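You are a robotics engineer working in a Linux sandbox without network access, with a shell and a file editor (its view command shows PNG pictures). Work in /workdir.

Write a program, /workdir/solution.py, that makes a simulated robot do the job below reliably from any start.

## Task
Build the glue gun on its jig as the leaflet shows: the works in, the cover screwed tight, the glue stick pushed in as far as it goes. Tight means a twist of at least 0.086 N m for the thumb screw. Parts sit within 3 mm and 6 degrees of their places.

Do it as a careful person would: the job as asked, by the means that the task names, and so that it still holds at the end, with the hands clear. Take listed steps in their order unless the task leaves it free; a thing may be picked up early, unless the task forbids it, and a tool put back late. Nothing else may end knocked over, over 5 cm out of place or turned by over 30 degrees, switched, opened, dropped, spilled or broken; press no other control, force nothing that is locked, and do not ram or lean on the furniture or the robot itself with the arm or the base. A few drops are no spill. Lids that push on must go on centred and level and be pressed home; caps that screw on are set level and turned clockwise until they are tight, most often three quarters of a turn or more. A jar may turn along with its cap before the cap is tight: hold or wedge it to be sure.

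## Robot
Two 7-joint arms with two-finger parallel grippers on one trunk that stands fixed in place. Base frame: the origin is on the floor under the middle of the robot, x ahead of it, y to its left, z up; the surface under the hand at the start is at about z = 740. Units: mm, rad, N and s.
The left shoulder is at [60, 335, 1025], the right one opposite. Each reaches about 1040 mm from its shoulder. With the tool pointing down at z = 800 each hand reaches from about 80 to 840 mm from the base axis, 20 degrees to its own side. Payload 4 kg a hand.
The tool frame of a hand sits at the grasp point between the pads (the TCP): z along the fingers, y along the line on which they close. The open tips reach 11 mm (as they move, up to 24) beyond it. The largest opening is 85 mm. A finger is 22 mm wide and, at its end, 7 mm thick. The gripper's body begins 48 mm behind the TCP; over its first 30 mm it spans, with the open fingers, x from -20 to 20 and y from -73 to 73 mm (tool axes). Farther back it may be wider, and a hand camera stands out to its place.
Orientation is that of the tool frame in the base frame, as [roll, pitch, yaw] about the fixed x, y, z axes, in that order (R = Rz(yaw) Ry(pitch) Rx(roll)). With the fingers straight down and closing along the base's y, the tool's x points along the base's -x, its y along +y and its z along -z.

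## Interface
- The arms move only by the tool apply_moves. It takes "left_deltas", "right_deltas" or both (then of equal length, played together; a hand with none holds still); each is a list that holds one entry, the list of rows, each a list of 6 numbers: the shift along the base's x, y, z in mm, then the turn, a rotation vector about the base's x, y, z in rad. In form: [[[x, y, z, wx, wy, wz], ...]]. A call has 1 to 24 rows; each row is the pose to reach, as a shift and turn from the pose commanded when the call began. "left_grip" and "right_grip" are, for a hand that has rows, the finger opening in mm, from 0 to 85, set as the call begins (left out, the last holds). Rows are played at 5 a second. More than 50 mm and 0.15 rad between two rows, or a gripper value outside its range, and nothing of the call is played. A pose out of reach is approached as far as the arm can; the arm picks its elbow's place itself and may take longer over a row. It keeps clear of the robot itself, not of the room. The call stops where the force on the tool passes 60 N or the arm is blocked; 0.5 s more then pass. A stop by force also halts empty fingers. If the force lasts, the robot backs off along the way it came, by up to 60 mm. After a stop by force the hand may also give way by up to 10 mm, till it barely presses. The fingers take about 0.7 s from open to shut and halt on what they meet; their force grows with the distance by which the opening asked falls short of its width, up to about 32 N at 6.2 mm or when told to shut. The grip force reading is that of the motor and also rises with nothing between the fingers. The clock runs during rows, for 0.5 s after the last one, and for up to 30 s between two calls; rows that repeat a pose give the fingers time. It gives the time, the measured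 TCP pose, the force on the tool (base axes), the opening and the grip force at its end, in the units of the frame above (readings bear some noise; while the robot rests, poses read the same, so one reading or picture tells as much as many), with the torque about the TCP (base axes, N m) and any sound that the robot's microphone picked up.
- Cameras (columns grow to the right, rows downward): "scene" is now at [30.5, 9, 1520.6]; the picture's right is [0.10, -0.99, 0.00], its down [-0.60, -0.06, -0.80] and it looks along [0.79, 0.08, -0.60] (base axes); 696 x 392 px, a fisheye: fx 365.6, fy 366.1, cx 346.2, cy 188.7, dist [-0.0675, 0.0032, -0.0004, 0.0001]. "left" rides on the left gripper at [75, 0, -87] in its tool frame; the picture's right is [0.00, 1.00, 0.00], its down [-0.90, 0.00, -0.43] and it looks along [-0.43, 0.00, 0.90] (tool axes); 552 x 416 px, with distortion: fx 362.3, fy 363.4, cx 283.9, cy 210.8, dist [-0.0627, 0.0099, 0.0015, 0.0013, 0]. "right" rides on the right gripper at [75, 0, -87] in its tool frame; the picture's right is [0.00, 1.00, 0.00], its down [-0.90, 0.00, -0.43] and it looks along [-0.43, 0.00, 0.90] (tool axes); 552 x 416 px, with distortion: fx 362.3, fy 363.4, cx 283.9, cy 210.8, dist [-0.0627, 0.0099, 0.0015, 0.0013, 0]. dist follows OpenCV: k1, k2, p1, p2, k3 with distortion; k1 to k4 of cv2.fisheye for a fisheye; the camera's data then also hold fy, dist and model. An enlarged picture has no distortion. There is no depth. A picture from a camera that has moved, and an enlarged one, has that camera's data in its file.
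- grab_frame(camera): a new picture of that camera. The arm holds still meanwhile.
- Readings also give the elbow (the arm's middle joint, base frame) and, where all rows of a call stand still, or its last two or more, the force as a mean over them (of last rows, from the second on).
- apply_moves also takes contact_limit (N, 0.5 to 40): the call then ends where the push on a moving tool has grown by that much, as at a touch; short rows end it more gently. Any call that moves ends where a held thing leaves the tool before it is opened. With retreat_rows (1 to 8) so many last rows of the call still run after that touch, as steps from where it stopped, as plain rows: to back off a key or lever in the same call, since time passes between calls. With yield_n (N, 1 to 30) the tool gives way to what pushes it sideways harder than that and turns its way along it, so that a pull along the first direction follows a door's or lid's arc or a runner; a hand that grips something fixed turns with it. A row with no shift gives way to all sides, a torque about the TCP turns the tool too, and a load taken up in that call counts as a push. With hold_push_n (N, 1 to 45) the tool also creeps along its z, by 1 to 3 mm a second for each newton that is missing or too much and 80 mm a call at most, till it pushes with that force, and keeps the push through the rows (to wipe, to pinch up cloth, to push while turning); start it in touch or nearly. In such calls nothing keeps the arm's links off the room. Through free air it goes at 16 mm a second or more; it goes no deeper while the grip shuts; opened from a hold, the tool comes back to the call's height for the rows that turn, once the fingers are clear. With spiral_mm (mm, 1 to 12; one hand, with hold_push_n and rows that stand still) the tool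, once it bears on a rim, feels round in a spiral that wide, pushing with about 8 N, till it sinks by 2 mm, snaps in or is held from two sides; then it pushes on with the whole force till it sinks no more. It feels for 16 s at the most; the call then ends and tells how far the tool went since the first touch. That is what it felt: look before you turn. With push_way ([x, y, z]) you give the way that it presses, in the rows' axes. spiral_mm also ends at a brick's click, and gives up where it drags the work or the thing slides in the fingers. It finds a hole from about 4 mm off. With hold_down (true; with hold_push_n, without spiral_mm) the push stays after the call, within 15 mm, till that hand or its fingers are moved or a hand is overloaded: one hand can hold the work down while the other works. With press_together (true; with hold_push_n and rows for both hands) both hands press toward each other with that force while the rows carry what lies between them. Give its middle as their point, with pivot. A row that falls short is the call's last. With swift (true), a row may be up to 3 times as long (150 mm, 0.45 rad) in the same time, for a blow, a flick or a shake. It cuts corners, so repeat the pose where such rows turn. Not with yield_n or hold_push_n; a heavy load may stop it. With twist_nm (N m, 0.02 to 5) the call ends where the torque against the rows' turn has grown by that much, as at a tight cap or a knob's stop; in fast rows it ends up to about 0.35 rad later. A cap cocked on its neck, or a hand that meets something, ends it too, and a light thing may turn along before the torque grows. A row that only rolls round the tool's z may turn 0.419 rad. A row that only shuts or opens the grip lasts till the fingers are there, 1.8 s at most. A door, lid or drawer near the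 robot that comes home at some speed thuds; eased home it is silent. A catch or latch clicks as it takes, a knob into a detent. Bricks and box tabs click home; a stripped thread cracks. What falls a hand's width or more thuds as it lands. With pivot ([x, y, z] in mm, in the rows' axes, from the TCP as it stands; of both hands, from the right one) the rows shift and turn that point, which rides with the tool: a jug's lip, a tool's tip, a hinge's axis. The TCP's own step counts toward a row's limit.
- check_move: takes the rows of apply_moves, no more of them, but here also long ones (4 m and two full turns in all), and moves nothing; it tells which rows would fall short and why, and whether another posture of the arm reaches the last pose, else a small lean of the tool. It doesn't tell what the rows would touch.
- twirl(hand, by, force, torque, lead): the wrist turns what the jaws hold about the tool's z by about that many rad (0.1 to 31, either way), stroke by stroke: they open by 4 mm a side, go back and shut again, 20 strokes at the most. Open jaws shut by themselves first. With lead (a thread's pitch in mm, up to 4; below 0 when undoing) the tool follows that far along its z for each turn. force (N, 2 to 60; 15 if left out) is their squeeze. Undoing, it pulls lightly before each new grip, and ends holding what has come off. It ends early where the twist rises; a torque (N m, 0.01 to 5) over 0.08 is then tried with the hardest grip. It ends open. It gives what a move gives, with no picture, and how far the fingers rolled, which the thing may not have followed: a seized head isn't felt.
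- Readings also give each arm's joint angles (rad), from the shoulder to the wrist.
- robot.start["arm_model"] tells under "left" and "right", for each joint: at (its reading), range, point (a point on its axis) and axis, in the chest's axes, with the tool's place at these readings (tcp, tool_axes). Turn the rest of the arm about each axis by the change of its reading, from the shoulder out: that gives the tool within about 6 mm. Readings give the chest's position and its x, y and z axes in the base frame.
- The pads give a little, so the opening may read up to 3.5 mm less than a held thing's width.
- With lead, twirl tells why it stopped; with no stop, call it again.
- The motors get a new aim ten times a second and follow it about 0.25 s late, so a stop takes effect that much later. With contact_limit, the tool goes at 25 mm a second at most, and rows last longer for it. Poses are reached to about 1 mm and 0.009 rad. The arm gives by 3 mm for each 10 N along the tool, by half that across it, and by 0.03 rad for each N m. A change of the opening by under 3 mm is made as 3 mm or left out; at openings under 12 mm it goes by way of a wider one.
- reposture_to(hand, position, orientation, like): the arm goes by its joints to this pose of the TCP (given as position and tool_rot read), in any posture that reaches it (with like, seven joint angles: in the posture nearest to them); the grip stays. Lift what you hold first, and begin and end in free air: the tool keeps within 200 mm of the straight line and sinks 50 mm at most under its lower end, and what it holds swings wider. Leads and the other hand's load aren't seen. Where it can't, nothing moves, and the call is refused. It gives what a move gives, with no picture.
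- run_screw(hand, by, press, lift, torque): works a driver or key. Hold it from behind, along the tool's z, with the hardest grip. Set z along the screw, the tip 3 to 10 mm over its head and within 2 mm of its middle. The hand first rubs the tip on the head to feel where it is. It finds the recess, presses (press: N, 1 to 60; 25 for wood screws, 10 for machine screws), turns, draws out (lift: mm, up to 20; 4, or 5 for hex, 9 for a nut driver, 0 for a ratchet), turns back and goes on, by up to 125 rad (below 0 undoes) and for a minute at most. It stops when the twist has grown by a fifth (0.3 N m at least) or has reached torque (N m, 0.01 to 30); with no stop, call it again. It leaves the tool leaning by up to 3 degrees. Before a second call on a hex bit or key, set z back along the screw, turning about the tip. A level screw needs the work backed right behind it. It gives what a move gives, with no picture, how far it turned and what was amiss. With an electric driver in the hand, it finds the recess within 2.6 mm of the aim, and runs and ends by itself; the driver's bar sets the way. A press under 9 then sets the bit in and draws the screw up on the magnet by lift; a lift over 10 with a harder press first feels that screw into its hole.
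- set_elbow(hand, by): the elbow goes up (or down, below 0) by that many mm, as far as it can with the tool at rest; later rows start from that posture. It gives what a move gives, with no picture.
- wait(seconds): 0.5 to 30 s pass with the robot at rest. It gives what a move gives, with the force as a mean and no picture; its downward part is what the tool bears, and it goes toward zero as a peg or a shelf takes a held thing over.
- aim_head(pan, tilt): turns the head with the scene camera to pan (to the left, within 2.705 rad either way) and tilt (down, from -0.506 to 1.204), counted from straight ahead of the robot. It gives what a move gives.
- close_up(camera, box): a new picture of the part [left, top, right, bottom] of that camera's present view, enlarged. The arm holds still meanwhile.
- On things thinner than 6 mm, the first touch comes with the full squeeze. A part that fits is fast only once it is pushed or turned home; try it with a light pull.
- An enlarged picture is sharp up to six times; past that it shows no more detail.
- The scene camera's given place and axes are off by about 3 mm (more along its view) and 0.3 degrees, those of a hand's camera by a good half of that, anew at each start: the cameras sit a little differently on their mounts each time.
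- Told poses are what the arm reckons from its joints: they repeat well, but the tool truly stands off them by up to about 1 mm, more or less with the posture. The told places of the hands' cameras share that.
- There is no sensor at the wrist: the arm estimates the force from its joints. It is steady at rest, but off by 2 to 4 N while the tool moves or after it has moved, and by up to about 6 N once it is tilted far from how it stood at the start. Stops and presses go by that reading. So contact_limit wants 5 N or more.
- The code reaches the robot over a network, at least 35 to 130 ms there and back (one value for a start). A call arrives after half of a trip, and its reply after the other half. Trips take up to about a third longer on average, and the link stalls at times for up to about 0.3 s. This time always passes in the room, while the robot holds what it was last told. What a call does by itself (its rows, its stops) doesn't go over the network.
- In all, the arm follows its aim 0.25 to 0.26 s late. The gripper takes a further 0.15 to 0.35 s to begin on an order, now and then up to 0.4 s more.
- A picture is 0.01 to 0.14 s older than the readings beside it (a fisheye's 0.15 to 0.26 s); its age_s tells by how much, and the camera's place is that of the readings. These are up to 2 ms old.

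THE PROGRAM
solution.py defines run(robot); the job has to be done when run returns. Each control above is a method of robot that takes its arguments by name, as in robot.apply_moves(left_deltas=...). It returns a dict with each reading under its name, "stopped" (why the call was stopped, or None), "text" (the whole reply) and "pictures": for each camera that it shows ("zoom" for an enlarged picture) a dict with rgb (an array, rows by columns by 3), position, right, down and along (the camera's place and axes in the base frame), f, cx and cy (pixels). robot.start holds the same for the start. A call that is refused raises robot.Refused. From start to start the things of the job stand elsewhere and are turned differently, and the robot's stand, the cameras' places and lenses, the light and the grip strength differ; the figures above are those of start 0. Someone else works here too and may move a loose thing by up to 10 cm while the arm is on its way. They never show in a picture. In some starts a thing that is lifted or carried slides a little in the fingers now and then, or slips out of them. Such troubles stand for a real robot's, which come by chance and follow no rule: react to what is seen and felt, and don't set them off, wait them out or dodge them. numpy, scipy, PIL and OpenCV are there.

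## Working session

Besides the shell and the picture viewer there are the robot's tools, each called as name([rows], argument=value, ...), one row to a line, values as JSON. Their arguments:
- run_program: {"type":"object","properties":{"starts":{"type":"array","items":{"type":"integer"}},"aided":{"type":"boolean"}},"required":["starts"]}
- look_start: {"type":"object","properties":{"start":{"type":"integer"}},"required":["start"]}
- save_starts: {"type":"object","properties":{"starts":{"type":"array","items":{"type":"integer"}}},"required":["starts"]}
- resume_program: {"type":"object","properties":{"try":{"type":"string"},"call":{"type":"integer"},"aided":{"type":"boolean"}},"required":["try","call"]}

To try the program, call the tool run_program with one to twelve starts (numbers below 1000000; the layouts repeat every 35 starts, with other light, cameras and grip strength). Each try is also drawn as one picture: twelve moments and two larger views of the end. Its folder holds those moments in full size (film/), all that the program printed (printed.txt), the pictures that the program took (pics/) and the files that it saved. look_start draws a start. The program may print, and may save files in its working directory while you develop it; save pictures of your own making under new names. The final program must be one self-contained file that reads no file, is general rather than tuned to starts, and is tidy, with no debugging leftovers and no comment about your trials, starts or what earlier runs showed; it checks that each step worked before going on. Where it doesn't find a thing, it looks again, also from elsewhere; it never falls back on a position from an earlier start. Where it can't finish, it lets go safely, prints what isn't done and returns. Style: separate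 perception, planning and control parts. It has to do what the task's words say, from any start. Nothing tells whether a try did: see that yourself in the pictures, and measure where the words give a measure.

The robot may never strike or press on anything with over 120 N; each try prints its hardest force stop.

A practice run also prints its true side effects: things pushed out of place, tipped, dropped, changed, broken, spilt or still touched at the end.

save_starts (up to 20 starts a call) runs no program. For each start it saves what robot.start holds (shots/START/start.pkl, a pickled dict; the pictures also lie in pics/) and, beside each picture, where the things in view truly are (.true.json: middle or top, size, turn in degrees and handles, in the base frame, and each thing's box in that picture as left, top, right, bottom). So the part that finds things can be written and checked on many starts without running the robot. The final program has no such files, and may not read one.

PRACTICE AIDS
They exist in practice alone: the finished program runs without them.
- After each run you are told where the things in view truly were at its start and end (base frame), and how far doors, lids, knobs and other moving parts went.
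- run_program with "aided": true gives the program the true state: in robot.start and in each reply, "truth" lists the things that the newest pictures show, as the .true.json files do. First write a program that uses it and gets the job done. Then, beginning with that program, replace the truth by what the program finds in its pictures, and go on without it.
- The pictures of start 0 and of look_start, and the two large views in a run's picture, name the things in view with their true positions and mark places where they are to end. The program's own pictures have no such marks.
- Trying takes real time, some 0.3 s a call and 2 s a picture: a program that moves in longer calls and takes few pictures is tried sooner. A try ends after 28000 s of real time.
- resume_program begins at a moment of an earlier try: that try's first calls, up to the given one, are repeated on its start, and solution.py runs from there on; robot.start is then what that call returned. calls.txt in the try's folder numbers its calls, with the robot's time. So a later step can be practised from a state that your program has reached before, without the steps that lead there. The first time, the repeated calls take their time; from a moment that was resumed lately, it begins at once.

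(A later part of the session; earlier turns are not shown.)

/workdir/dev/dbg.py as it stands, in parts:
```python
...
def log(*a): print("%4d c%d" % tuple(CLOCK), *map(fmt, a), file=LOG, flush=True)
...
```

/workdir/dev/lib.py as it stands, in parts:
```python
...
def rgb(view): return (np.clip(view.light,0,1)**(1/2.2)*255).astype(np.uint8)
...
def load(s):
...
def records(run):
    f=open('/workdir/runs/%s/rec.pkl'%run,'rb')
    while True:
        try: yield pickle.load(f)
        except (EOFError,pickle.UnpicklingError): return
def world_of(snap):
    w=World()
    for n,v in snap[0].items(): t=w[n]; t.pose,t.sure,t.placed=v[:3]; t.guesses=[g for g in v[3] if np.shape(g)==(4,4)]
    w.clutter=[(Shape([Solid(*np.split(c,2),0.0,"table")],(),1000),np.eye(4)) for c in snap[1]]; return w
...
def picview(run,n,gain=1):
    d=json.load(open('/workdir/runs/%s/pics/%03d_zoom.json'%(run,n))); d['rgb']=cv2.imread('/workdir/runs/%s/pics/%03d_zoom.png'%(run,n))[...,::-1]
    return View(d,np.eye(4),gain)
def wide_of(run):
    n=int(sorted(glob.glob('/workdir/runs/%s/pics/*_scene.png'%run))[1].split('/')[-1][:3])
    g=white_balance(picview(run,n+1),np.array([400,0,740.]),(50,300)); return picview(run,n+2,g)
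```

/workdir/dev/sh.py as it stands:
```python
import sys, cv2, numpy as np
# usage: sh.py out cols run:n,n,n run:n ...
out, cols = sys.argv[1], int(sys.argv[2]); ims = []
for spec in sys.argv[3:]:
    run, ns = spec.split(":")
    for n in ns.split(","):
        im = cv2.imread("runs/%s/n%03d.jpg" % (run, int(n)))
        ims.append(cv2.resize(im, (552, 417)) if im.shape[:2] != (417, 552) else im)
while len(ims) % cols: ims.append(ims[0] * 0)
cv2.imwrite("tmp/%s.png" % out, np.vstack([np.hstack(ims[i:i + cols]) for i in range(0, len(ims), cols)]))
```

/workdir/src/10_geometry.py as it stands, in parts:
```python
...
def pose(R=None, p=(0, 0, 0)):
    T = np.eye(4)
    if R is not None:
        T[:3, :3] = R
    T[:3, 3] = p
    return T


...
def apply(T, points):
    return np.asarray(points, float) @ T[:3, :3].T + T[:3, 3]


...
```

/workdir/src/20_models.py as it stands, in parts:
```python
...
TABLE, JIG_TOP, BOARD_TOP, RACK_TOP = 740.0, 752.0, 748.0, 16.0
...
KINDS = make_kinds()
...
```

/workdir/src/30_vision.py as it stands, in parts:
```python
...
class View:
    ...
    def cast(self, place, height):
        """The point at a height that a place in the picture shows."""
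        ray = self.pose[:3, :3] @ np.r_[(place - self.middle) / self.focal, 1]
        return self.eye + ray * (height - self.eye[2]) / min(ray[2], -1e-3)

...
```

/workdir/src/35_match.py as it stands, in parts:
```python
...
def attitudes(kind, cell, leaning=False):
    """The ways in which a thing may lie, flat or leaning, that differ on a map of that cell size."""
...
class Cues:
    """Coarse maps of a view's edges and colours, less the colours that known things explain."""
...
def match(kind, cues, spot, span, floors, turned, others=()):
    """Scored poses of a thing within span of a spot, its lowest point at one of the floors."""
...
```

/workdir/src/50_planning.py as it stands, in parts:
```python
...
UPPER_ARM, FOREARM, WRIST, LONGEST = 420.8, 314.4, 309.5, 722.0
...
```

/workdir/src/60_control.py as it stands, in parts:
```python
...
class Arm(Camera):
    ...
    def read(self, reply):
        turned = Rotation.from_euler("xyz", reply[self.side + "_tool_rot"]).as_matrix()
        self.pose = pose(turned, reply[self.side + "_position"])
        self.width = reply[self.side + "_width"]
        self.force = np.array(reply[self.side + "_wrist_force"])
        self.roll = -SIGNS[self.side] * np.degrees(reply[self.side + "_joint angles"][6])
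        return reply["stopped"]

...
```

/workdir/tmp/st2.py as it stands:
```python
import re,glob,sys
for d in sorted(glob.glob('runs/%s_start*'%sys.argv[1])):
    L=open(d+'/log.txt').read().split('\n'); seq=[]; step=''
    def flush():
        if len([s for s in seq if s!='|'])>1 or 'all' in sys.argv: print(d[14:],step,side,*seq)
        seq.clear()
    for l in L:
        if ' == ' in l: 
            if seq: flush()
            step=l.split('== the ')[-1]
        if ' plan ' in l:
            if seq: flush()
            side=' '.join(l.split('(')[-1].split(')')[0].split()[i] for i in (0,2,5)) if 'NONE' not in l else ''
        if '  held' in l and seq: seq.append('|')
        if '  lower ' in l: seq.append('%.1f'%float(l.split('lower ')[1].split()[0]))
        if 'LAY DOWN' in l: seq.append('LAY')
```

View /workdir/tmp/a.png

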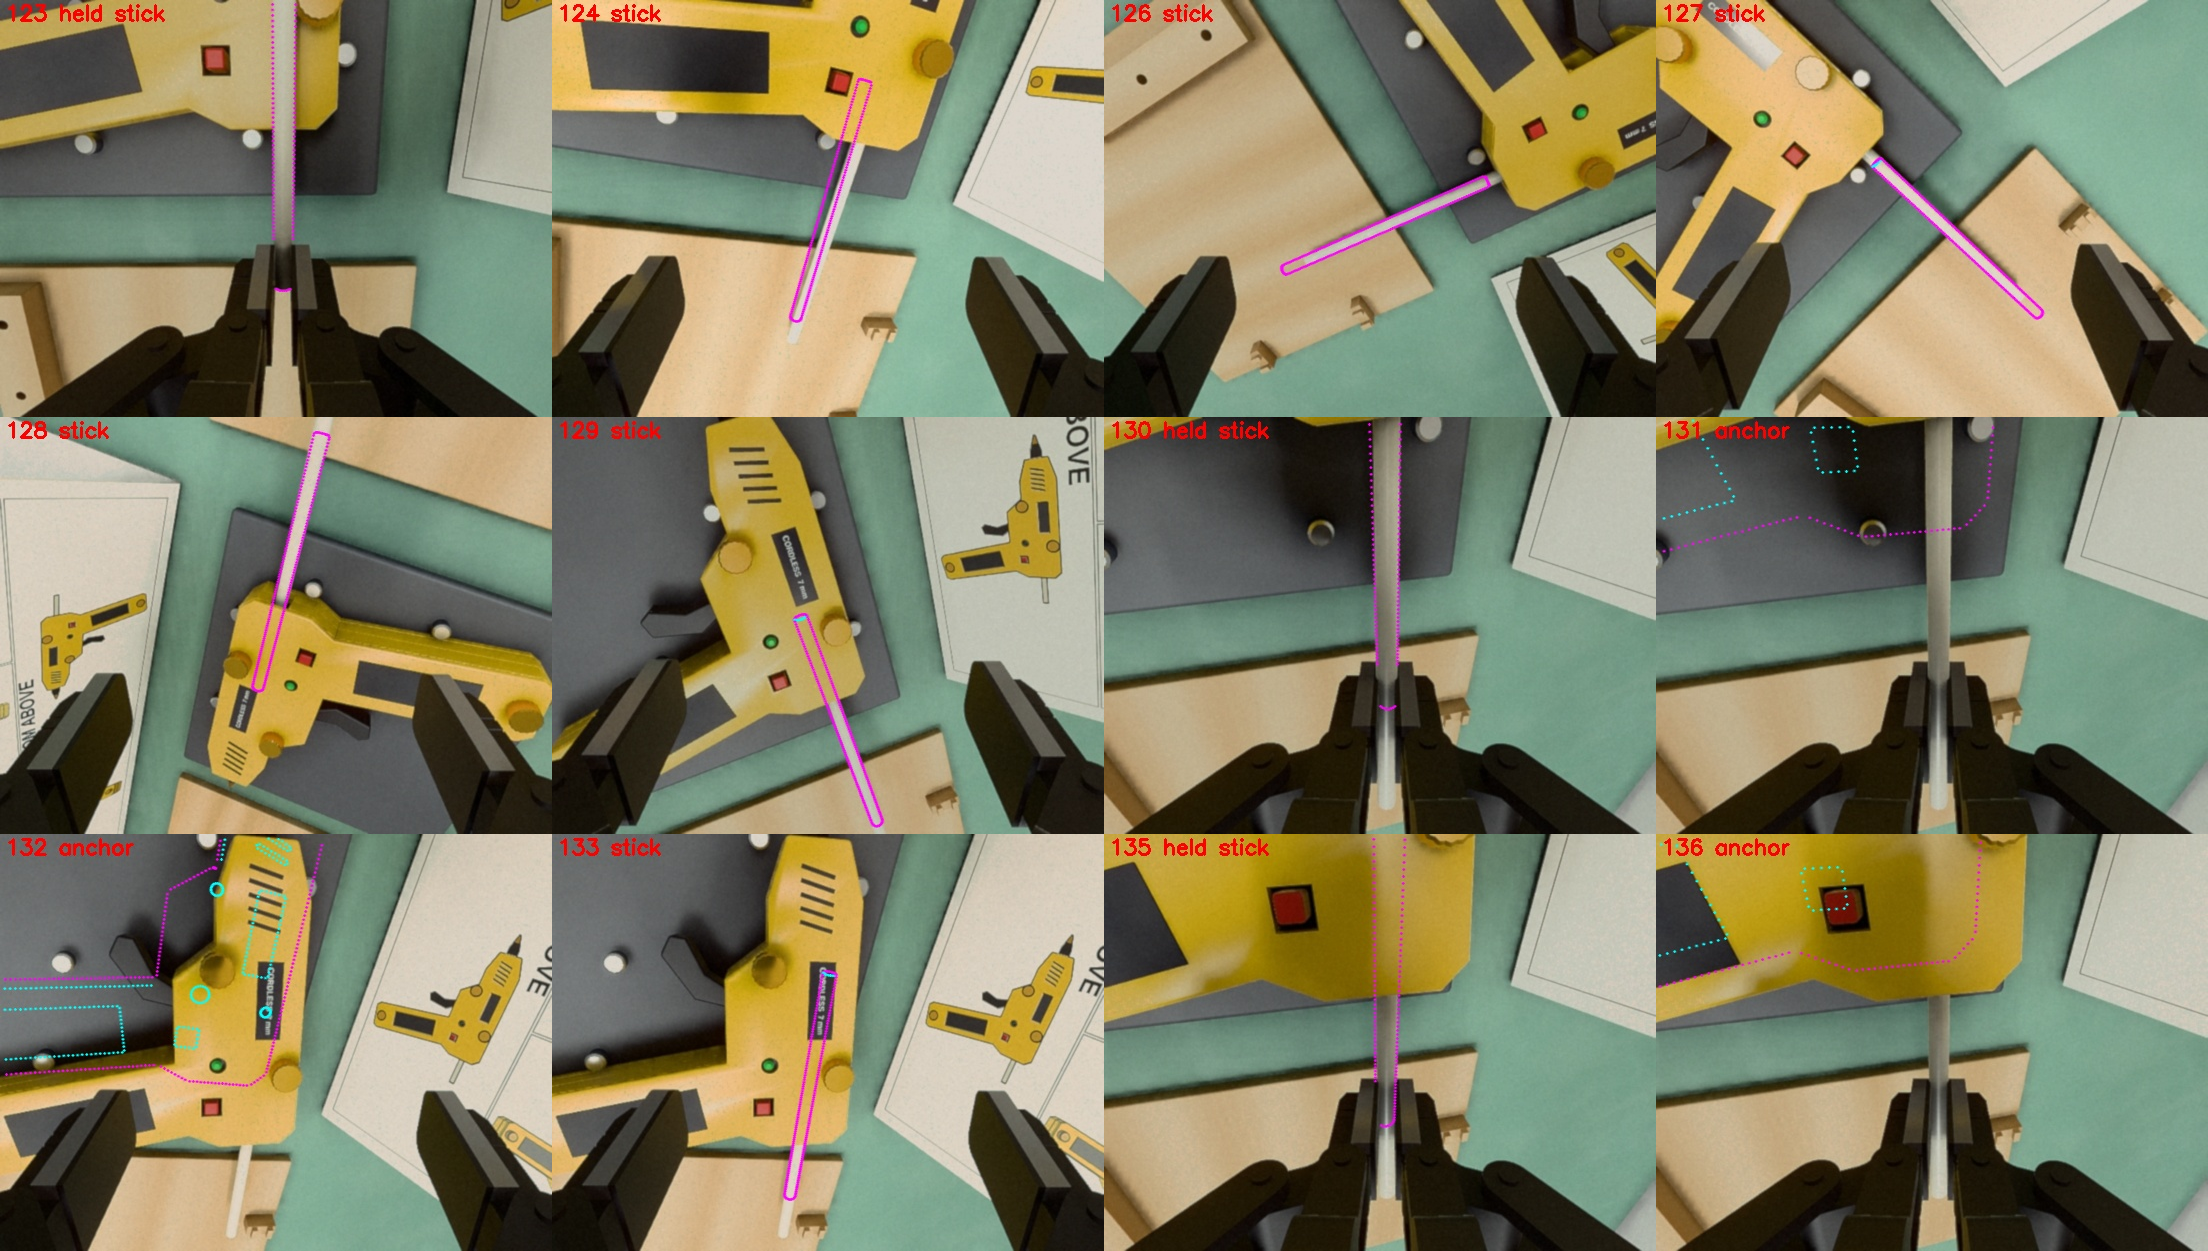

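View /workdir/runs/041_start12/film.png

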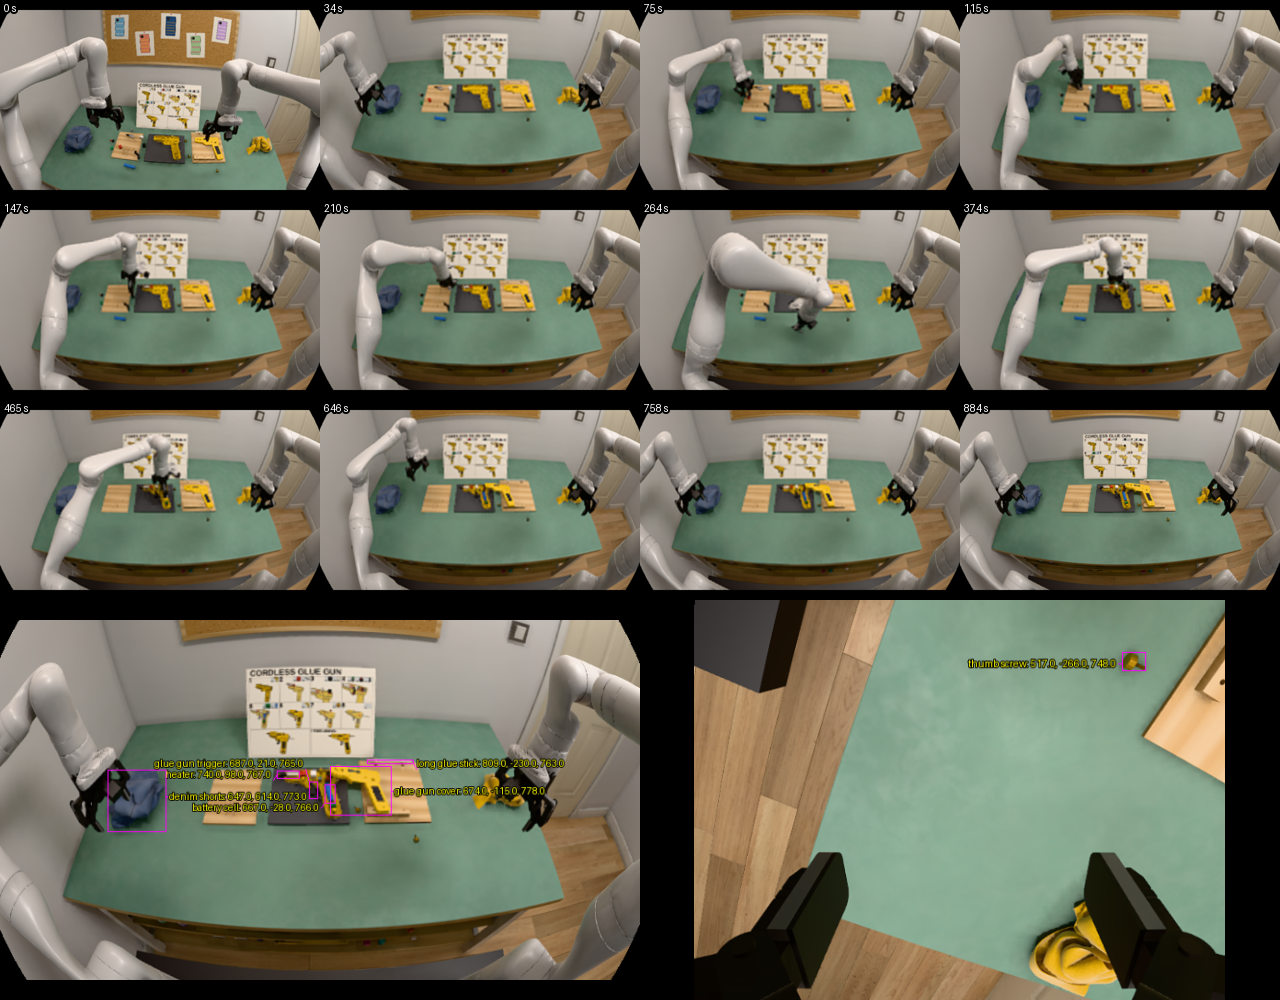

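```bash
cd /workdir && for d in runs/03[6-9]_* runs/04*; do awk -v d=$(basename $d) '/ == /{step=$0; sub(/.*== /,"",step)} /left the tool/{print d, step, $1, $2}' $d/log.txt; done | grep -v "041_start10 the glue stick [12][6-9][0-9][0-9]"; echo; for s in 1 3 4 5 6 7 8 15 11 13; do echo "s$s: $(grep -E 'NOTFOUND|FAILED|LAY|SHORT|NONE|TROUBLE|SCOOP' runs/041_start$s/log.txt | cut -c1-70 | tr '\n' ';')"; done
```

```text
037_start0 the carriage 197 c118
037_start4 the screw 1 1065 c601
037_start8 the charging module 453 c260
037_start8 the charging module 519 c308
038_start0 the charging module 374 c196
038_start0 the screw 1 740 c395
038_start15 the carriage 213 c123
038_start19 the sleeve 63 c46
038_start19 the sleeve 116 c78
038_start19 the screw 1 1043 c544
038_start4 the screw 1 712 c372
038_start8 the sleeve 70 c51
038_start8 the screw 1 859 c464
038_start8 the screw 1 1094 c583
039_start0 the cover 654 c338
039_start15 the trigger 472 c259
039_start15 the charging module 772 c432
039_start5 the cell 572 c325
039_start5 the glue stick 1569 c823
039_start6 the screw 1 605 c329
039_start7 the glue stick 1791 c983
039_start8 the screw 1 705 c367
039_start8 the screw 2 1241 c682
040_start14 the screw 2 464 c248
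040_start15 the screw 3 582 c315
040_start3 the screw 1 320 c185
040_start5 the sleeve 88 c64
040_start5 the guide 271 c159
041_start10 the glue stick 1546 c785
041_start10 the glue stick 2443 c1388
041_start12 the cover 607 c332
041_start15 the charging module 435 c242
041_start3 the trigger 377 c241
041_start4 the screw 1 670 c347
041_start6 the screw 1 582 c327

s1: 
s3:  192 c120   measure carriage NOTFOUND (0.16 0.27 True) at [621.1 149.3; 377 c241   TRAVEL SHORT left [-24.8  73.7  26.1   0.4  -0.7   0.4] go; 377 c241  LAY DOWN 0.00; 386 c247   measure trigger NOTFOUND (0.17 0.15 True) at [613.7  -4.8 ; 512 c336  LAY DOWN 64.90;
s4:  215 c125  PICK FAILED ((0.36 6.47) (0.82 2.22)) width 28.90 17.90; 673 c349  PICK FAILED ((0.73 29.48) (0.10 0.30)) width 22.80 14.80;
s5: 
s6:  289 c179  PICK FAILED ((0.73 88.48) (0.84 0.29)) width 19.90 13.90; 522 c298  PICK FAILED ((0.17 -110.28) (1.39 0.46)) width 49.70 None; 586 c329  PICK FAILED ((0.74 30.41) (0.37 0.72)) width 22.80 15.10;
s7:  654 c364   measure screw 1 NOTFOUND (0.29 0.14 True) at [449.7  -0.  ;
s8:  671 c358  PICK FAILED ((0.67 32.11) (1.15 0.03)) width 12.70 0.00; 693 c368  PICK FAILED ((0.68 19.29) (0.95 2.79)) width 12.70 0.00;
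s15:  435 c242   TRAVEL SHORT left [ 178.8  270.8   49.   -42.4 -105.9 -116; 435 c242  LAY DOWN 0.00; 445 c248   measure charging module NOTFOUND (0.39 0.00 True) at [645.;
s11:  300 c175  PICK FAILED ((0.15 -11.46) (0.42 0.50)) width 14.40 None; 315 c180   measure switch NOTFOUND (0.24 0.04 True) at [489.3 293.8 7;
s13:  625 c328  PICK FAILED ((0.75 31.13) (0.47 0.28)) width 22.80 0.00;awk: fatal: cannot open file `runs/036_start6/log.txt' for reading: No such file or directory
```

```bash
cd /workdir && for s in 1 3 4 5 6 7 8 15 11 13; do echo "s$s: $(sed -n '/== the glue stick/,$p' runs/041_start$s/log.txt | grep -E ' at \[|error|anchor|swing' | grep -v measure | sed -E 's/^ *[0-9]+ c[0-9]+ +//; s/at \[ *([-0-9.]+) +[-0-9. ]+\] F \[ *[-0-9.]+ +([-0-9.]+) +[-0-9.]+ *\]/\1:\2/; s/anchor cover \(([0-9.]+) [-0-9.]+\)/A\1/; s/ rise.*//' | tr '\n' ';')"; done; python tmp/st2.py 041
```

```text
s1: A0.62 [-0.4 -0.5  0.1];228.6:-0.1 ;173.5:-6.9 ;173.4:-6.8 ;97.9:-2.7 stop;97.8:-2.9 stop;97.7:-3.4 stop;97.7:-3.4 ;97.2:-0.8 ;A0.65 [0.6 2.  1.1];error stick ([-42.   -0.   -0.1] [ 0.   0.  -1.4]) ;A0.61 [ 0.3  0.2 -0. ];error trigger ([-0.1  0.  -0.3] [ 2.9  0.7 -5.3]) ;swing;-3.1:-0.6 ;3.:-0.5 ;3.6:-0.4 ;A0.58 [-0.1  0.1 -0. ];error trigger ([-0.   0.  -0.3] [2.9 0.9 1.7]) ;
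s3: A0.64 [0.2 0.  0.1];229.4:0.2 ;178.5:1.1 stop;177.1:-6.9 ;176.8:-7.1 ;97.2:-19.5 ;94.:-22.8 ;94.9:0. ;94.6:1.6 ;A0.68 [0.3 2.  1. ];error stick ([-42.5  -0.1  -0.2] [ 0.   0.1 -2.3]) ;A0.59 [-0.3  0.  -0.1];error trigger ([-0.1 -0.1 -0.1] [ 2.9  0.7 -6.6]) ;swing;-4.1:0.5 ;2.7:0.3 ;3.5:1. ;A0.52 [ 0.  -0.2 -0. ];error trigger ([-0.1 -0.1 -0.4] [2.9 0.9 1.1]) ;
s4: A0.62 [-0.3 -0.1  0. ];228.6:1.7 ;174.3:-5.6 ;174.3:-5.5 ;97.:-0.6 stop;96.8:-1.1 stop;96.8:-2.2 stop;96.8:-2.6 ;95.7:1. ;A0.57 [0.9 1.9 1. ];error stick ([-43.   -0.1  -0.1] [ 0.   0.  -1.7]) ;A0.62 [-0.1  0.2  0.1];error trigger ([-0.1  0.  -0.2] [2.8 0.9 3.2]) ;swing;4.:1.4 ;-1.2:0.7 ;-0.2:1.6 ;A0.64 [-0.1  0.1 -0.1];error trigger ([-0.1  0.  -0.5] [ 2.9  0.8 -1.7]) ;
s5: A0.67 [0.3 0.1 0.2];228.5:0.7 ;175.2:-6.2 ;175.1:-6.1 ;93.3:-17.3 ;93.8:0.1 ;93.5:0.8 ;A0.61 [0.8 1.8 0.8];error stick ([-43.2  -0.   -0.2] [ 0.   0.1 -2. ]) ;A0.61 [-0.6  0.5 -0. ];error trigger ([-0.1  0.  -0.3] [ 2.9  0.7 -4.6]) ;swing;-1.5:0.5 ;3.8:0.8 ;4.1:1.6 ;A0.56 [-0.2 -0.2 -0.1];error trigger ([-0.1  0.  -0.4] [2.9 0.9 1.8]) ;
s6: A0.68 [ 0.1 -0.3  0.2];228.7:0. ;193.6:1.3 stop;191.5:0.7 stop;189.6:-2.1 stop;183.4:-1.3 stop;180.4:-0.7 stop;179.3:-10. ;179.1:-9.8 ;95.7:-19.5 ;96.7:-1.2 ;96.:-0.4 ;A0.60 [-0.7  2.3  1. ];error stick ([-42.1  -0.   -0.4] [ 0.   0.1 -1.4]) ;A0.56 [-0.3  0.3  0.1];error trigger ([-0.   0.1 -0.2] [ 2.9  0.7 -6.3]) ;swing;-3.8:-0.4 ;3.4:-0.8 ;3.1:-1. ;A0.59 [-0.1  0.   0. ];error trigger ([-0.1  0.2 -0.2] [2.9 0.9 2.4]) ;
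s7: A0.71 [-0.1 -0.  -0. ];228.6:0.1 ;200.9:-2.1 stop;197.2:0.6 stop;195.9:-1.9 stop;169.5:-12.7 ;169.1:-12.7 ;94.8:-19.8 ;95.3:-0.6 ;94.5:0.3 ;A0.65 [0.4 1.5 1.1];error stick ([-42.4  -0.1   0. ] [ 0.   0.  -2.2]) ;A0.60 [-0.2  0.2 -0. ];error trigger ([-0.1 -0.1 -0.2] [ 2.9  0.7 -6.6]) ;swing;-5.4:0.3 ;2.4:2.4 ;2.3:0.2 ;A0.56 [ 0.1 -0.1 -0.1];error trigger ([-0.  -0.1 -0.4] [2.9 0.9 1.3]) ;
s8: A0.83 [0.5 0.  0.1];230.8:0.2 ;199.7:0.2 stop;196.7:0.6 stop;192.3:1.7 stop;189.9:-0.7 stop;185.2:0.6 stop;179.:-9. ;179.:-9. ;98.9:-2.9 stop;98.8:-2.7 stop;98.6:-2.8 stop;99.1:-2.3 ;98.2:0.2 ;A0.69 [0.1 1.6 0.8];error stick ([-43.1  -0.1   0.1] [-0.  -0.  -1.9]) ;A0.62 [-0.2 -0.  -0. ];error trigger ([-0.  -0.1 -0.5] [2.9 0.9 0.4]) ;
s15: A0.65 [-0.3  0.   0. ];228.2:-0.3 ;188.9:-0.7 stop;184.9:1.7 stop;181.9:-1.1 stop;176.5:-7.1 ;176.3:-7. ;96.5:-2.4 stop;96.3:-4.2 stop;96.:-3.7 stop;96.2:-3.6 ;95.5:-1.7 ;A0.61 [0.6 2.  0.4];error stick ([-43.   0.  -0.] [ 0.   0.  -0.5]) ;A0.60 [ 0.  -0.1 -0.1];error trigger ([-0.1  0.1 -0.6] [ 2.9  0.8 -3.7]) ;swing;-2.7:0.1 ;3.1:0.4 ;3.7:-0.8 ;A0.51 [ 0.1 -0.1  0. ];error trigger ([-0.1  0.2 -0.4] [2.9 1.  3.9]) ;swing;3.7:-1. ;-1.5:-3.2 ;-1.6:-1.1 ;A0.71 [-0.2  0.2  0.1];error trigger ([-0.1  0.1 -0.6] [2.9 0.9 1.1]) ;
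s11: A0.70 [-0.4 -0.1 -0. ];228.9:0.4 ;174.7:-6.5 ;174.6:-6.5 ;97.1:-1.3 stop;97.1:-2. stop;96.6:-1.7 stop;96.9:-2.2 ;96.7:-0.8 ;A0.62 [0.8 1.9 1.1];error stick ([-42.8  -1.   -1.5] [ 0.   0.  -1.2]) ;A0.64 [0.2 0.2 0.1];error trigger ([-0.1 -0.1 -0.2] [ 2.9  0.7 -3.9]) ;swing;-2.7:-0.4 ;2.8:-0.6 ;3.:0.4 ;A0.64 [-0.2  0.  -0. ];error trigger ([-0.1 -0.1 -0.4] [2.9 0.9 1.3]) ;
s13: A0.68 [-0.1 -0.4  0.2];226.4:-0.1 ;170.1:-5.4 ;170.:-5.5 ;94.6:-1.7 stop;94.4:-2.6 stop;94.1:-3.9 stop;94.4:-3.2 ;93.9:-0.1 ;A0.59 [0.4 1.4 0.8];error stick ([-42.9  -0.   -0.2] [ 0.   0.1 -1.2]) ;A0.61 [-0.1  1.  -0. ];error trigger ([-0.1  0.  -0.5] [ 2.9  0.7 -4.8]) ;swing;-3.9:-1.5 ;2.2:-0.9 ;2.7:-1.5 ;A0.55 [-0.2  0.2 -0.1];error trigger ([-0.1  0.  -0.4] [2.9 0.9 2. ]) ;
1 cover right final 15 6.0 6.1 2.6 -0.0
1 cover right final 9 0.5 0.5
10 heater left final 4 LAY -0.1
10 screw 1 right final 40 1.4 5.3 1.1 -2.7
10 screw 2 left final 39 0.9 -2.1
10 screw 3 left final 9 3.2 7.7 -2.3
10 glue stick right final 17 LAY 1.5
10 glue stick right final 14 LAY -8.7
11 cover right final 9 0.4 0.4
11 screw 1 left final 40 7.8 8.1 -2.0
12 heater left final 10 2.5 0.3
12 guide left final 50 2.6 2.2
13 cover right final 10 2.6 0.7
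15 carriage right final 0 5.5 -0.2
15 switch left final 15 6.6 1.1
15 screw 1 right final 40 2.0 -2.0
15 screw 2 right final 39 2.4 -1.4
3 sleeve left final 10 4.3 -0.1
3 pilot light left final 10 4.5 -0.2
3 charging module right final 5 6.6 1.5
3 cell right final 0 LAY 3.7
3 cover right final 0 3.5 1.7 3.3 3.5 3.5 1.9 2.7 1.3 3.3 1.6 3.2 3.3 3.2 3.4 6.2 6.3 | 2.0 0.4
3 screw 1 right final 39 2.1 2.1 5.5 -1.6
3 screw 3 right final 0 2.0 2.1 2.1 -2.1
4 sleeve left final 45 4.1 -0.2
4 guide left final 14 4.2 -0.5
4 pilot light left final 5 4.5 -0.4
4 cover right final 10 0.3 0.1
4 screw 1 right final 55 2.1 -2.2
4 screw 2 right final 5 1.9 -2.5
5 sleeve left final 5 7.8 7.1 7.4 7.1 1.0
5 carriage left final 15 2.3 2.5
5 trigger left final 0 18.2 18.7 19.5 -0.6
5 screw 1 left final 39 1.1 1.5 -1.8
5 screw 2 left final 40 1.6 0.8 -1.8
6 screw 1 right final 55 1.2 -2.0
7 screw 1 left final 39 1.6 0.9 1.6 1.6 -2.5
7 screw 2 left final 39 6.7 6.8 2.1 1.4 -1.8
8 sleeve left final 34 4.3 0.5
8 heater right final 34 1.0 0.9
8 screw 1 right final 40 0.9 1.5 1.2 1.6 0.6 -1.4
8 screw 2 right final 40 1.4 1.5 1.4 1.6 1.4 -2.0
```

```bash
cd /workdir && sed -n 1,5p runs/041_start12/calls.txt | cut -c1-150; sed -n '329,345p' runs/041_start12/calls.txt | cut -c1-200; ls runs/041_start12/pics | sed -n 1,8p; ls runs/041_start12/pics | wc -l; cat dev/q14.py | head -30; python dev/sh.py a 2 041_start12:75,76
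```

```text
1 2.6 s apply_moves
2 5.2 s apply_moves
3 5.2 s close_up
4 7.2 s apply_moves
5 7.3 s close_up
329 602.5 s apply_moves
330 604.2 s apply_moves
331 605.7 s apply_moves
332 607.4 s apply_moves
333 609.0 s apply_moves
334 610.7 s apply_moves
335 612.1 s apply_moves
336 612.2 s close_up
337 615.2 s apply_moves
338 615.2 s close_up
339 622.5 s apply_moves
340 622.5 s close_up
341 626.1 s close_up
342 626.3 s close_up
343 626.5 s close_up
344 627.1 s close_up
345 627.4 s close_up
000_left.json
000_left.png
000_right.json
000_right.png
000_scene.json
000_scene.png
004_zoom.json
004_zoom.png
692
exec(open('/workdir/dev/lib.py').read())
from multiprocessing import Pool
cv2.setNumThreads(1)
def one(run):
    out=[]; sh={'left':[],'right':[]}; n=0
    for r in records(run):
        if r['what']=='noplan' and n<3:
            W=world_of(r['world']); n+=1
            x=min([t for t in W.known() if t.kind.name==r['name']] or [None],key=lambda t: t and gap(t.pose,r['T'])[0])
            if x is None: out.append('%s c%d %s'%(run,r['call'],r['name'])); continue
            gun=W['housing'].pose
            goal=r['goal'] if x.kind.name not in('screw','stick') else [moved(r['goal'][0],Z*(JIG_TOP+COVER_TOP+LET_GO+4.5-r['goal'][0][2,3]))] if x.kind.name=='screw' else [gun@stick_at(k) for k in (STICK_OUT,20,STICK_HOME)]
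            g=Ground(W,x); p=plan_transfer(x.kind,x.pose,Place(goal,None),stages_for(W,x),g,'left',sh); q=plan_scoop(x,g,'left',sh)
            out.append('%s c%d %s at %s up %s plan %s scoop %s'%(run,r['call'],x.name,x.centre.round(),x.pose[2,:3].round(2),p and (p.side,p.width,round(p.cost),p.final),q and (q.side,q.width,round(q.cost))))
    return '\n'.join(out)
with Pool(2) as p: print(*[x for x in p.map(one,[os.path.basename(d) for d in sorted(glob.glob('/workdir/runs/038_*'))],1) if x],sep='\n')
```

View /workdir/tmp/a.png

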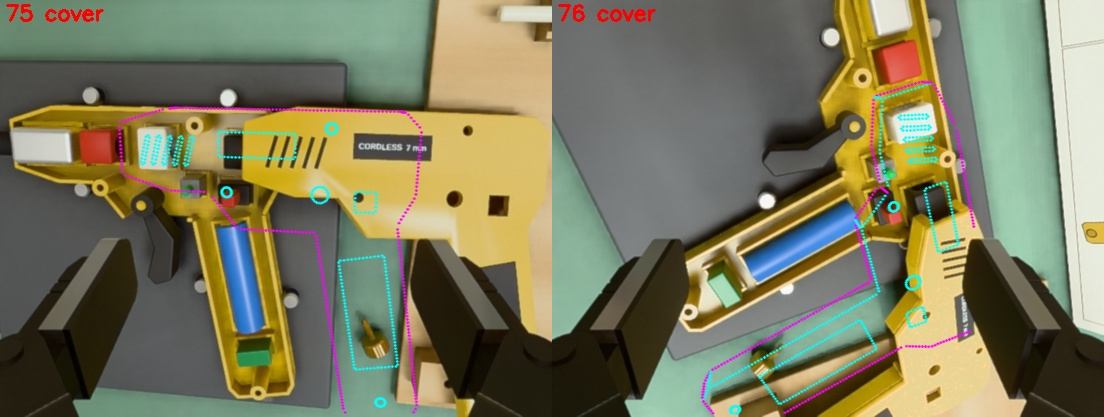

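```bash
cd /workdir && ls runs/041_start12/pics | grep -E "^3[345].*png"; python - <<'E'
import json
for n in (340,341,342,343,344,345):
    try:
        d=json.load(open('/workdir/runs/041_start12/pics/%03d_zoom.json'%n)); print(n,d['f'],d['position'],d['along'])
    except Exception as e: print(n,e)
E
```

```text
331_zoom.png
333_zoom.png
335_zoom.png
338_zoom.png
340_zoom.png
342_zoom.png
345_zoom.png
347_zoom.png
349_zoom.png
351_zoom.png
353_zoom.png
355_zoom.png
357_zoom.png
359_zoom.png
340 671.0 [764.1, 96.1, 927.8] [-0.0888, -0.4056, -0.9098]
341 [Errno 2] No such file or directory: '/workdir/runs/041_start12/pics/341_zoom.json'
342 662.4 [760.2, -62.8, 926.5] [0.0108, 0.2685, -0.9632]
343 [Errno 2] No such file or directory: '/workdir/runs/041_start12/pics/343_zoom.json'
344 [Errno 2] No such file or directory: '/workdir/runs/041_start12/pics/344_zoom.json'
345 667.6 [712.6, -92.5, 926.7] [0.1066, 0.3065, -0.9459]
```

```bash
cd /workdir && cat > dev/q24.py <<'E'
exec(open('/workdir/dev/lib.py').read())
run='041_start12'
heads=[]
for f in sorted(glob.glob('/workdir/runs/%s/pics/*_zoom.json'%run)):
    d=json.load(open(f)); n=int(f.split('/')[-1][:3])
    if d['position'][2]>1400: heads.append((n,round(d['f'])))
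print(heads[30:60])
gain=wide_of(run).gain if hasattr(wide_of(run),'gain') else None
R=[r for r in records(run) if r['call']>=338 and r['what']=='find'][0]; W=world_of(R['world']); gain=R['views'][0]['gain']
n=[k for k,f in heads if k>300 and f<700][0]; wide=picview(run,n,gain); print(n)
cues=Cues(wide,wide.cast(wide.middle,TABLE),4.0); kind=KINDS['cover']
everywhere=np.array(list(itertools.product((460,700),range(-480,481,240),[BOARD_TOP])))
t=time.time()
for floors in ([BOARD_TOP],[748,760,772]):
    found=[(s,T) for spot in everywhere for s,T in match(kind,[cues],spot,124,floors,attitudes(kind,cues.cell))]
    for s,T in sorted(found,key=lambda i:-i[0])[:6]: print(round(s),apply(T,kind.shape.centre).round(),round(np.degrees(np.arctan2(T[1,0],T[0,0]))))
    print(time.time()-t)
print(W['housing'].centre)
ims=[rgb(picview(run,k,gain)) for k,f in heads if k>=n][:4]
cv2.imwrite('/workdir/tmp/a.png',np.hstack([cv2.resize(i,(500,500)) for i in ims])[...,::-1])
E
OMP_NUM_THREADS=1 python dev/q24.py
```

```text
[(57, 2140), (58, 2008), (384, 428), (385, 2571), (386, 1926), (387, 2434), (388, 1784), (389, 1784), (390, 1776), (391, 2077), (392, 2077), (393, 2088), (394, 1116), (395, 1122), (396, 661), (397, 2571), (398, 2389), (399, 2596), (400, 662), (401, 2571), (402, 1789), (403, 1935), (404, 2023), (405, 2044), (406, 2008), (407, 1879), (408, 1731), (409, 1294), (410, 1464), (411, 1562)]
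384
378 [680.  16. 756.] -90
274 [ 696. -120.  756.] -95
161 [ 624. -596.  756.] -57
147 [720. -84. 756.] 24
139 [ 648. -224.  756.] 95
110 [688. -80. 756.] 104
3.756688117980957
375 [656.  16. 780.] -90
260 [ 684. -120.  768.] -95
150 [ 624. -600.  756.] -57
146 [700. -84. 780.] 24
141 [ 648. -228.  756.] 95
110 [672. -80. 768.] 104
7.940621376037598
[673.433  22.229 764.75 ]
```

View /workdir/tmp/a.png

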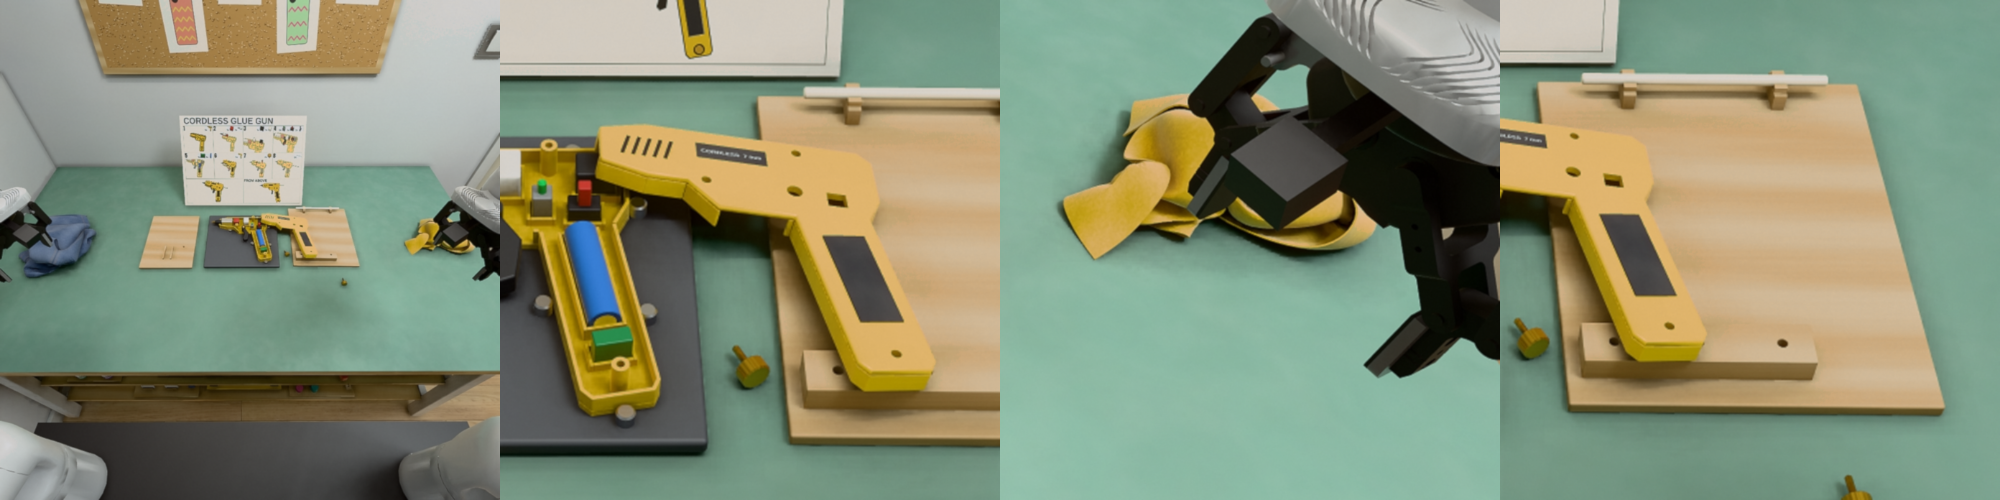

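```bash
cd /workdir && grep -B8 -A14 TROUBLE runs/041_start10/log.txt | cut -c1-170 | head -64
```

```text
1861 c936     at [117.2  17.5  36.5] F [ 0.2 -6.6  3.1] stop
1864 c937     at [114.8  22.3  37.6] F [-1.3 -2.9  0. ] stop
1869 c939     at [102.5  25.8  44. ] F [-1.3 -5.7  3. ] stop
1869 c939    feel again 6 True [-1.3 -5.7  3. ]
1872 c940     at [103.4  23.2  49. ] F [-0.7 -8.6  1.1] stop
1877 c941     at [102.8  19.6  57.7] F [-0.2 -7.4  2.5] stop
1881 c942     at [102.3  15.7  64.8] F [ 0.4 -7.4  1.8] stop
1889 c945     at [-100.   -37.9   42.4] F [-0.2 -1.8  0.1] 
1897 c947 TROUBLE .play([difference(T, before) for T in part], grip, **options)
  File "solution.py", line 1752, in play
    return self.read(self.robot.apply_moves(**options))
                     ~~~~~~~~~~~~~~~~~~~~~~^^^^^^^^^^^
  File "solution.py", line 2519, in g
    CLOCK[1] += 1; r = f(**k); CLOCK[0] = r.get("time", CLOCK[0])
                       ~^^^^^
           ~~~~~~~~~~~~^^
Refused: row 1 steps farther than a row can; nothing moved

1897 c947  LAY DOWN 6.30
--
2609 c1487  drive
2610 c1488     at [164.9   2.7  42.9] F [  1.8 -20.6   3.6] 
2613 c1489     at [140.9   3.   42.7] F [-0.4 -4.9  2.3] stop
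2616 c1490     at [140.4   4.5  42.2] F [-0.1 -5.   2.8] stop
2621 c1491     at [123.    8.8  41.9] F [ 0.3 -5.6  2.1] stop
2627 c1492    ! apply_moves stopped in row 22 (right hand): the arm was blocked; the commanded pose is now the measured one ()
2627 c1492     at [117.   19.   43.1] F [ 0.6 -2.2  3.2] stop
2628 c1494     at [-99.2 -37.6  41.9] F [ 0.4 -1.7 -2.8] 
2636 c1496 TROUBLE .play([difference(T, before) for T in part], grip, **options)
  File "solution.py", line 1752, in play
    return self.read(self.robot.apply_moves(**options))
                     ~~~~~~~~~~~~~~~~~~~~~~^^^^^^^^^^^
  File "solution.py", line 2519, in g
    CLOCK[1] += 1; r = f(**k); CLOCK[0] = r.get("time", CLOCK[0])
                       ~^^^^^
           ~~~~~~~~~~~~^^
Refused: row 1 steps farther than a row can; nothing moved

2636 c1496  LAY DOWN 6.90
```

```bash
cd /workdir && cat > tmp/t1.py <<'E'
exec(open('/workdir/dev/lib.py').read())
import re
for run in sys.argv[1:]:
    L=open('/workdir/runs/%s/log.txt'%run).read().split('\n'); tr={}
    for l in open('/workdir/runs/%s/trace.txt'%run): p=l.split(); tr[int(p[0])]=(p[1],np.array(p[2:],float))
    def show(c):
        s,v=tr[c]; T=pose(Rotation.from_euler('xyz',v[3:6]).as_matrix(),v[:3]); return '%s tcp %s z %s x %s wrist %s elbow %s'%(s,v[:3].round(),T[:3,2].round(2),T[:3,0].round(2),apply(T,(0,0,-WRIST)).round(),v[6:9])
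    n=0
    for i,l in enumerate(L):
        if 'bear down' in l and n<2:
            n+=1; c=int(l.split()[1][1:]); print(run,show(c))
            j=next(k for k in range(i,len(L)) if ' drive' in L[k] or 'LAY' in L[k])
            if 'drive' in L[j]: print('      ',show(int(L[j+2].split()[1][1:])))
E
python tmp/t1.py 041_start10 041_start6 041_start8 041_start11 041_start1 041_start4
```

```text
041_start10 left tcp [703. 122. 776.] z [ 0.  0. -1.] x [-0.34  0.94 -0.  ] wrist [ 703.  122. 1085.] elbow [ 394.    96.8 1132. ]
041_start10 left tcp [701. 126. 775.] z [ 0.  0. -1.] x [-0.34  0.94  0.  ] wrist [ 701.  125. 1085.] elbow [ 393.   100.  1140.1]
       right tcp [ 744. -132.  789.] z [ 0.26 -0.21 -0.94] x [ 0.05  0.98 -0.2 ] wrist [ 663.  -67. 1081.] elbow [ 415.9 -207.9 1212.9]
041_start6 left tcp [703. 172. 776.] z [ 0.  0. -1.] x [-0.34  0.94  0.  ] wrist [ 702.  171. 1085.] elbow [ 402.9  136.9 1174. ]
       right tcp [736. -24. 783.] z [ 0.26 -0.03 -0.97] x [-0.03 -1.    0.02] wrist [ 657.  -15. 1082.] elbow [ 366.9  -87.  1178.1]
041_start8 left tcp [703. 122. 776.] z [ 0. -0. -1.] x [-0.34  0.94 -0.  ] wrist [ 701.  122. 1085.] elbow [ 408.   159.  1188.9]
       right tcp [739. -78. 783.] z [ 0.    0.16 -0.99] x [0.01 0.99 0.16] wrist [ 737. -127. 1088.] elbow [ 468.  -283.9 1118. ]
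041_start11 left tcp [654. 122. 776.] z [-0. -0. -1.] x [ 0.  1. -0.] wrist [ 654.  122. 1086.] elbow [ 360.1   85.  1188.8]
       right tcp [689. -76. 784.] z [-0.01 -0.02 -1.  ] x [-0.02 -1.    0.02] wrist [ 691.  -70. 1093.] elbow [ 415.  -180.1 1193.9]
041_start1 left tcp [652.  23. 776.] z [ 0. -0. -1.] x [-0.  1. -0.] wrist [ 652.   24. 1086.] elbow [ 361.9   87.1 1188.2]
       right tcp [ 688. -175.  784.] z [ 0.   -0.01 -1.  ] x [-0.02 -1.    0.01] wrist [ 688. -172. 1094.] elbow [ 420.  -259.9 1231. ]
041_start4 left tcp [653.  71. 776.] z [-0. -0. -1.] x [-0.  1. -0.] wrist [ 654.   72. 1085.] elbow [ 351.1   61.1 1168.1]
       right tcp [ 689. -126.  784.] z [-0.01 -0.01 -1.  ] x [-0.02 -1.    0.01] wrist [ 691. -122. 1093.] elbow [ 417.9 -218.1 1215. ]
```

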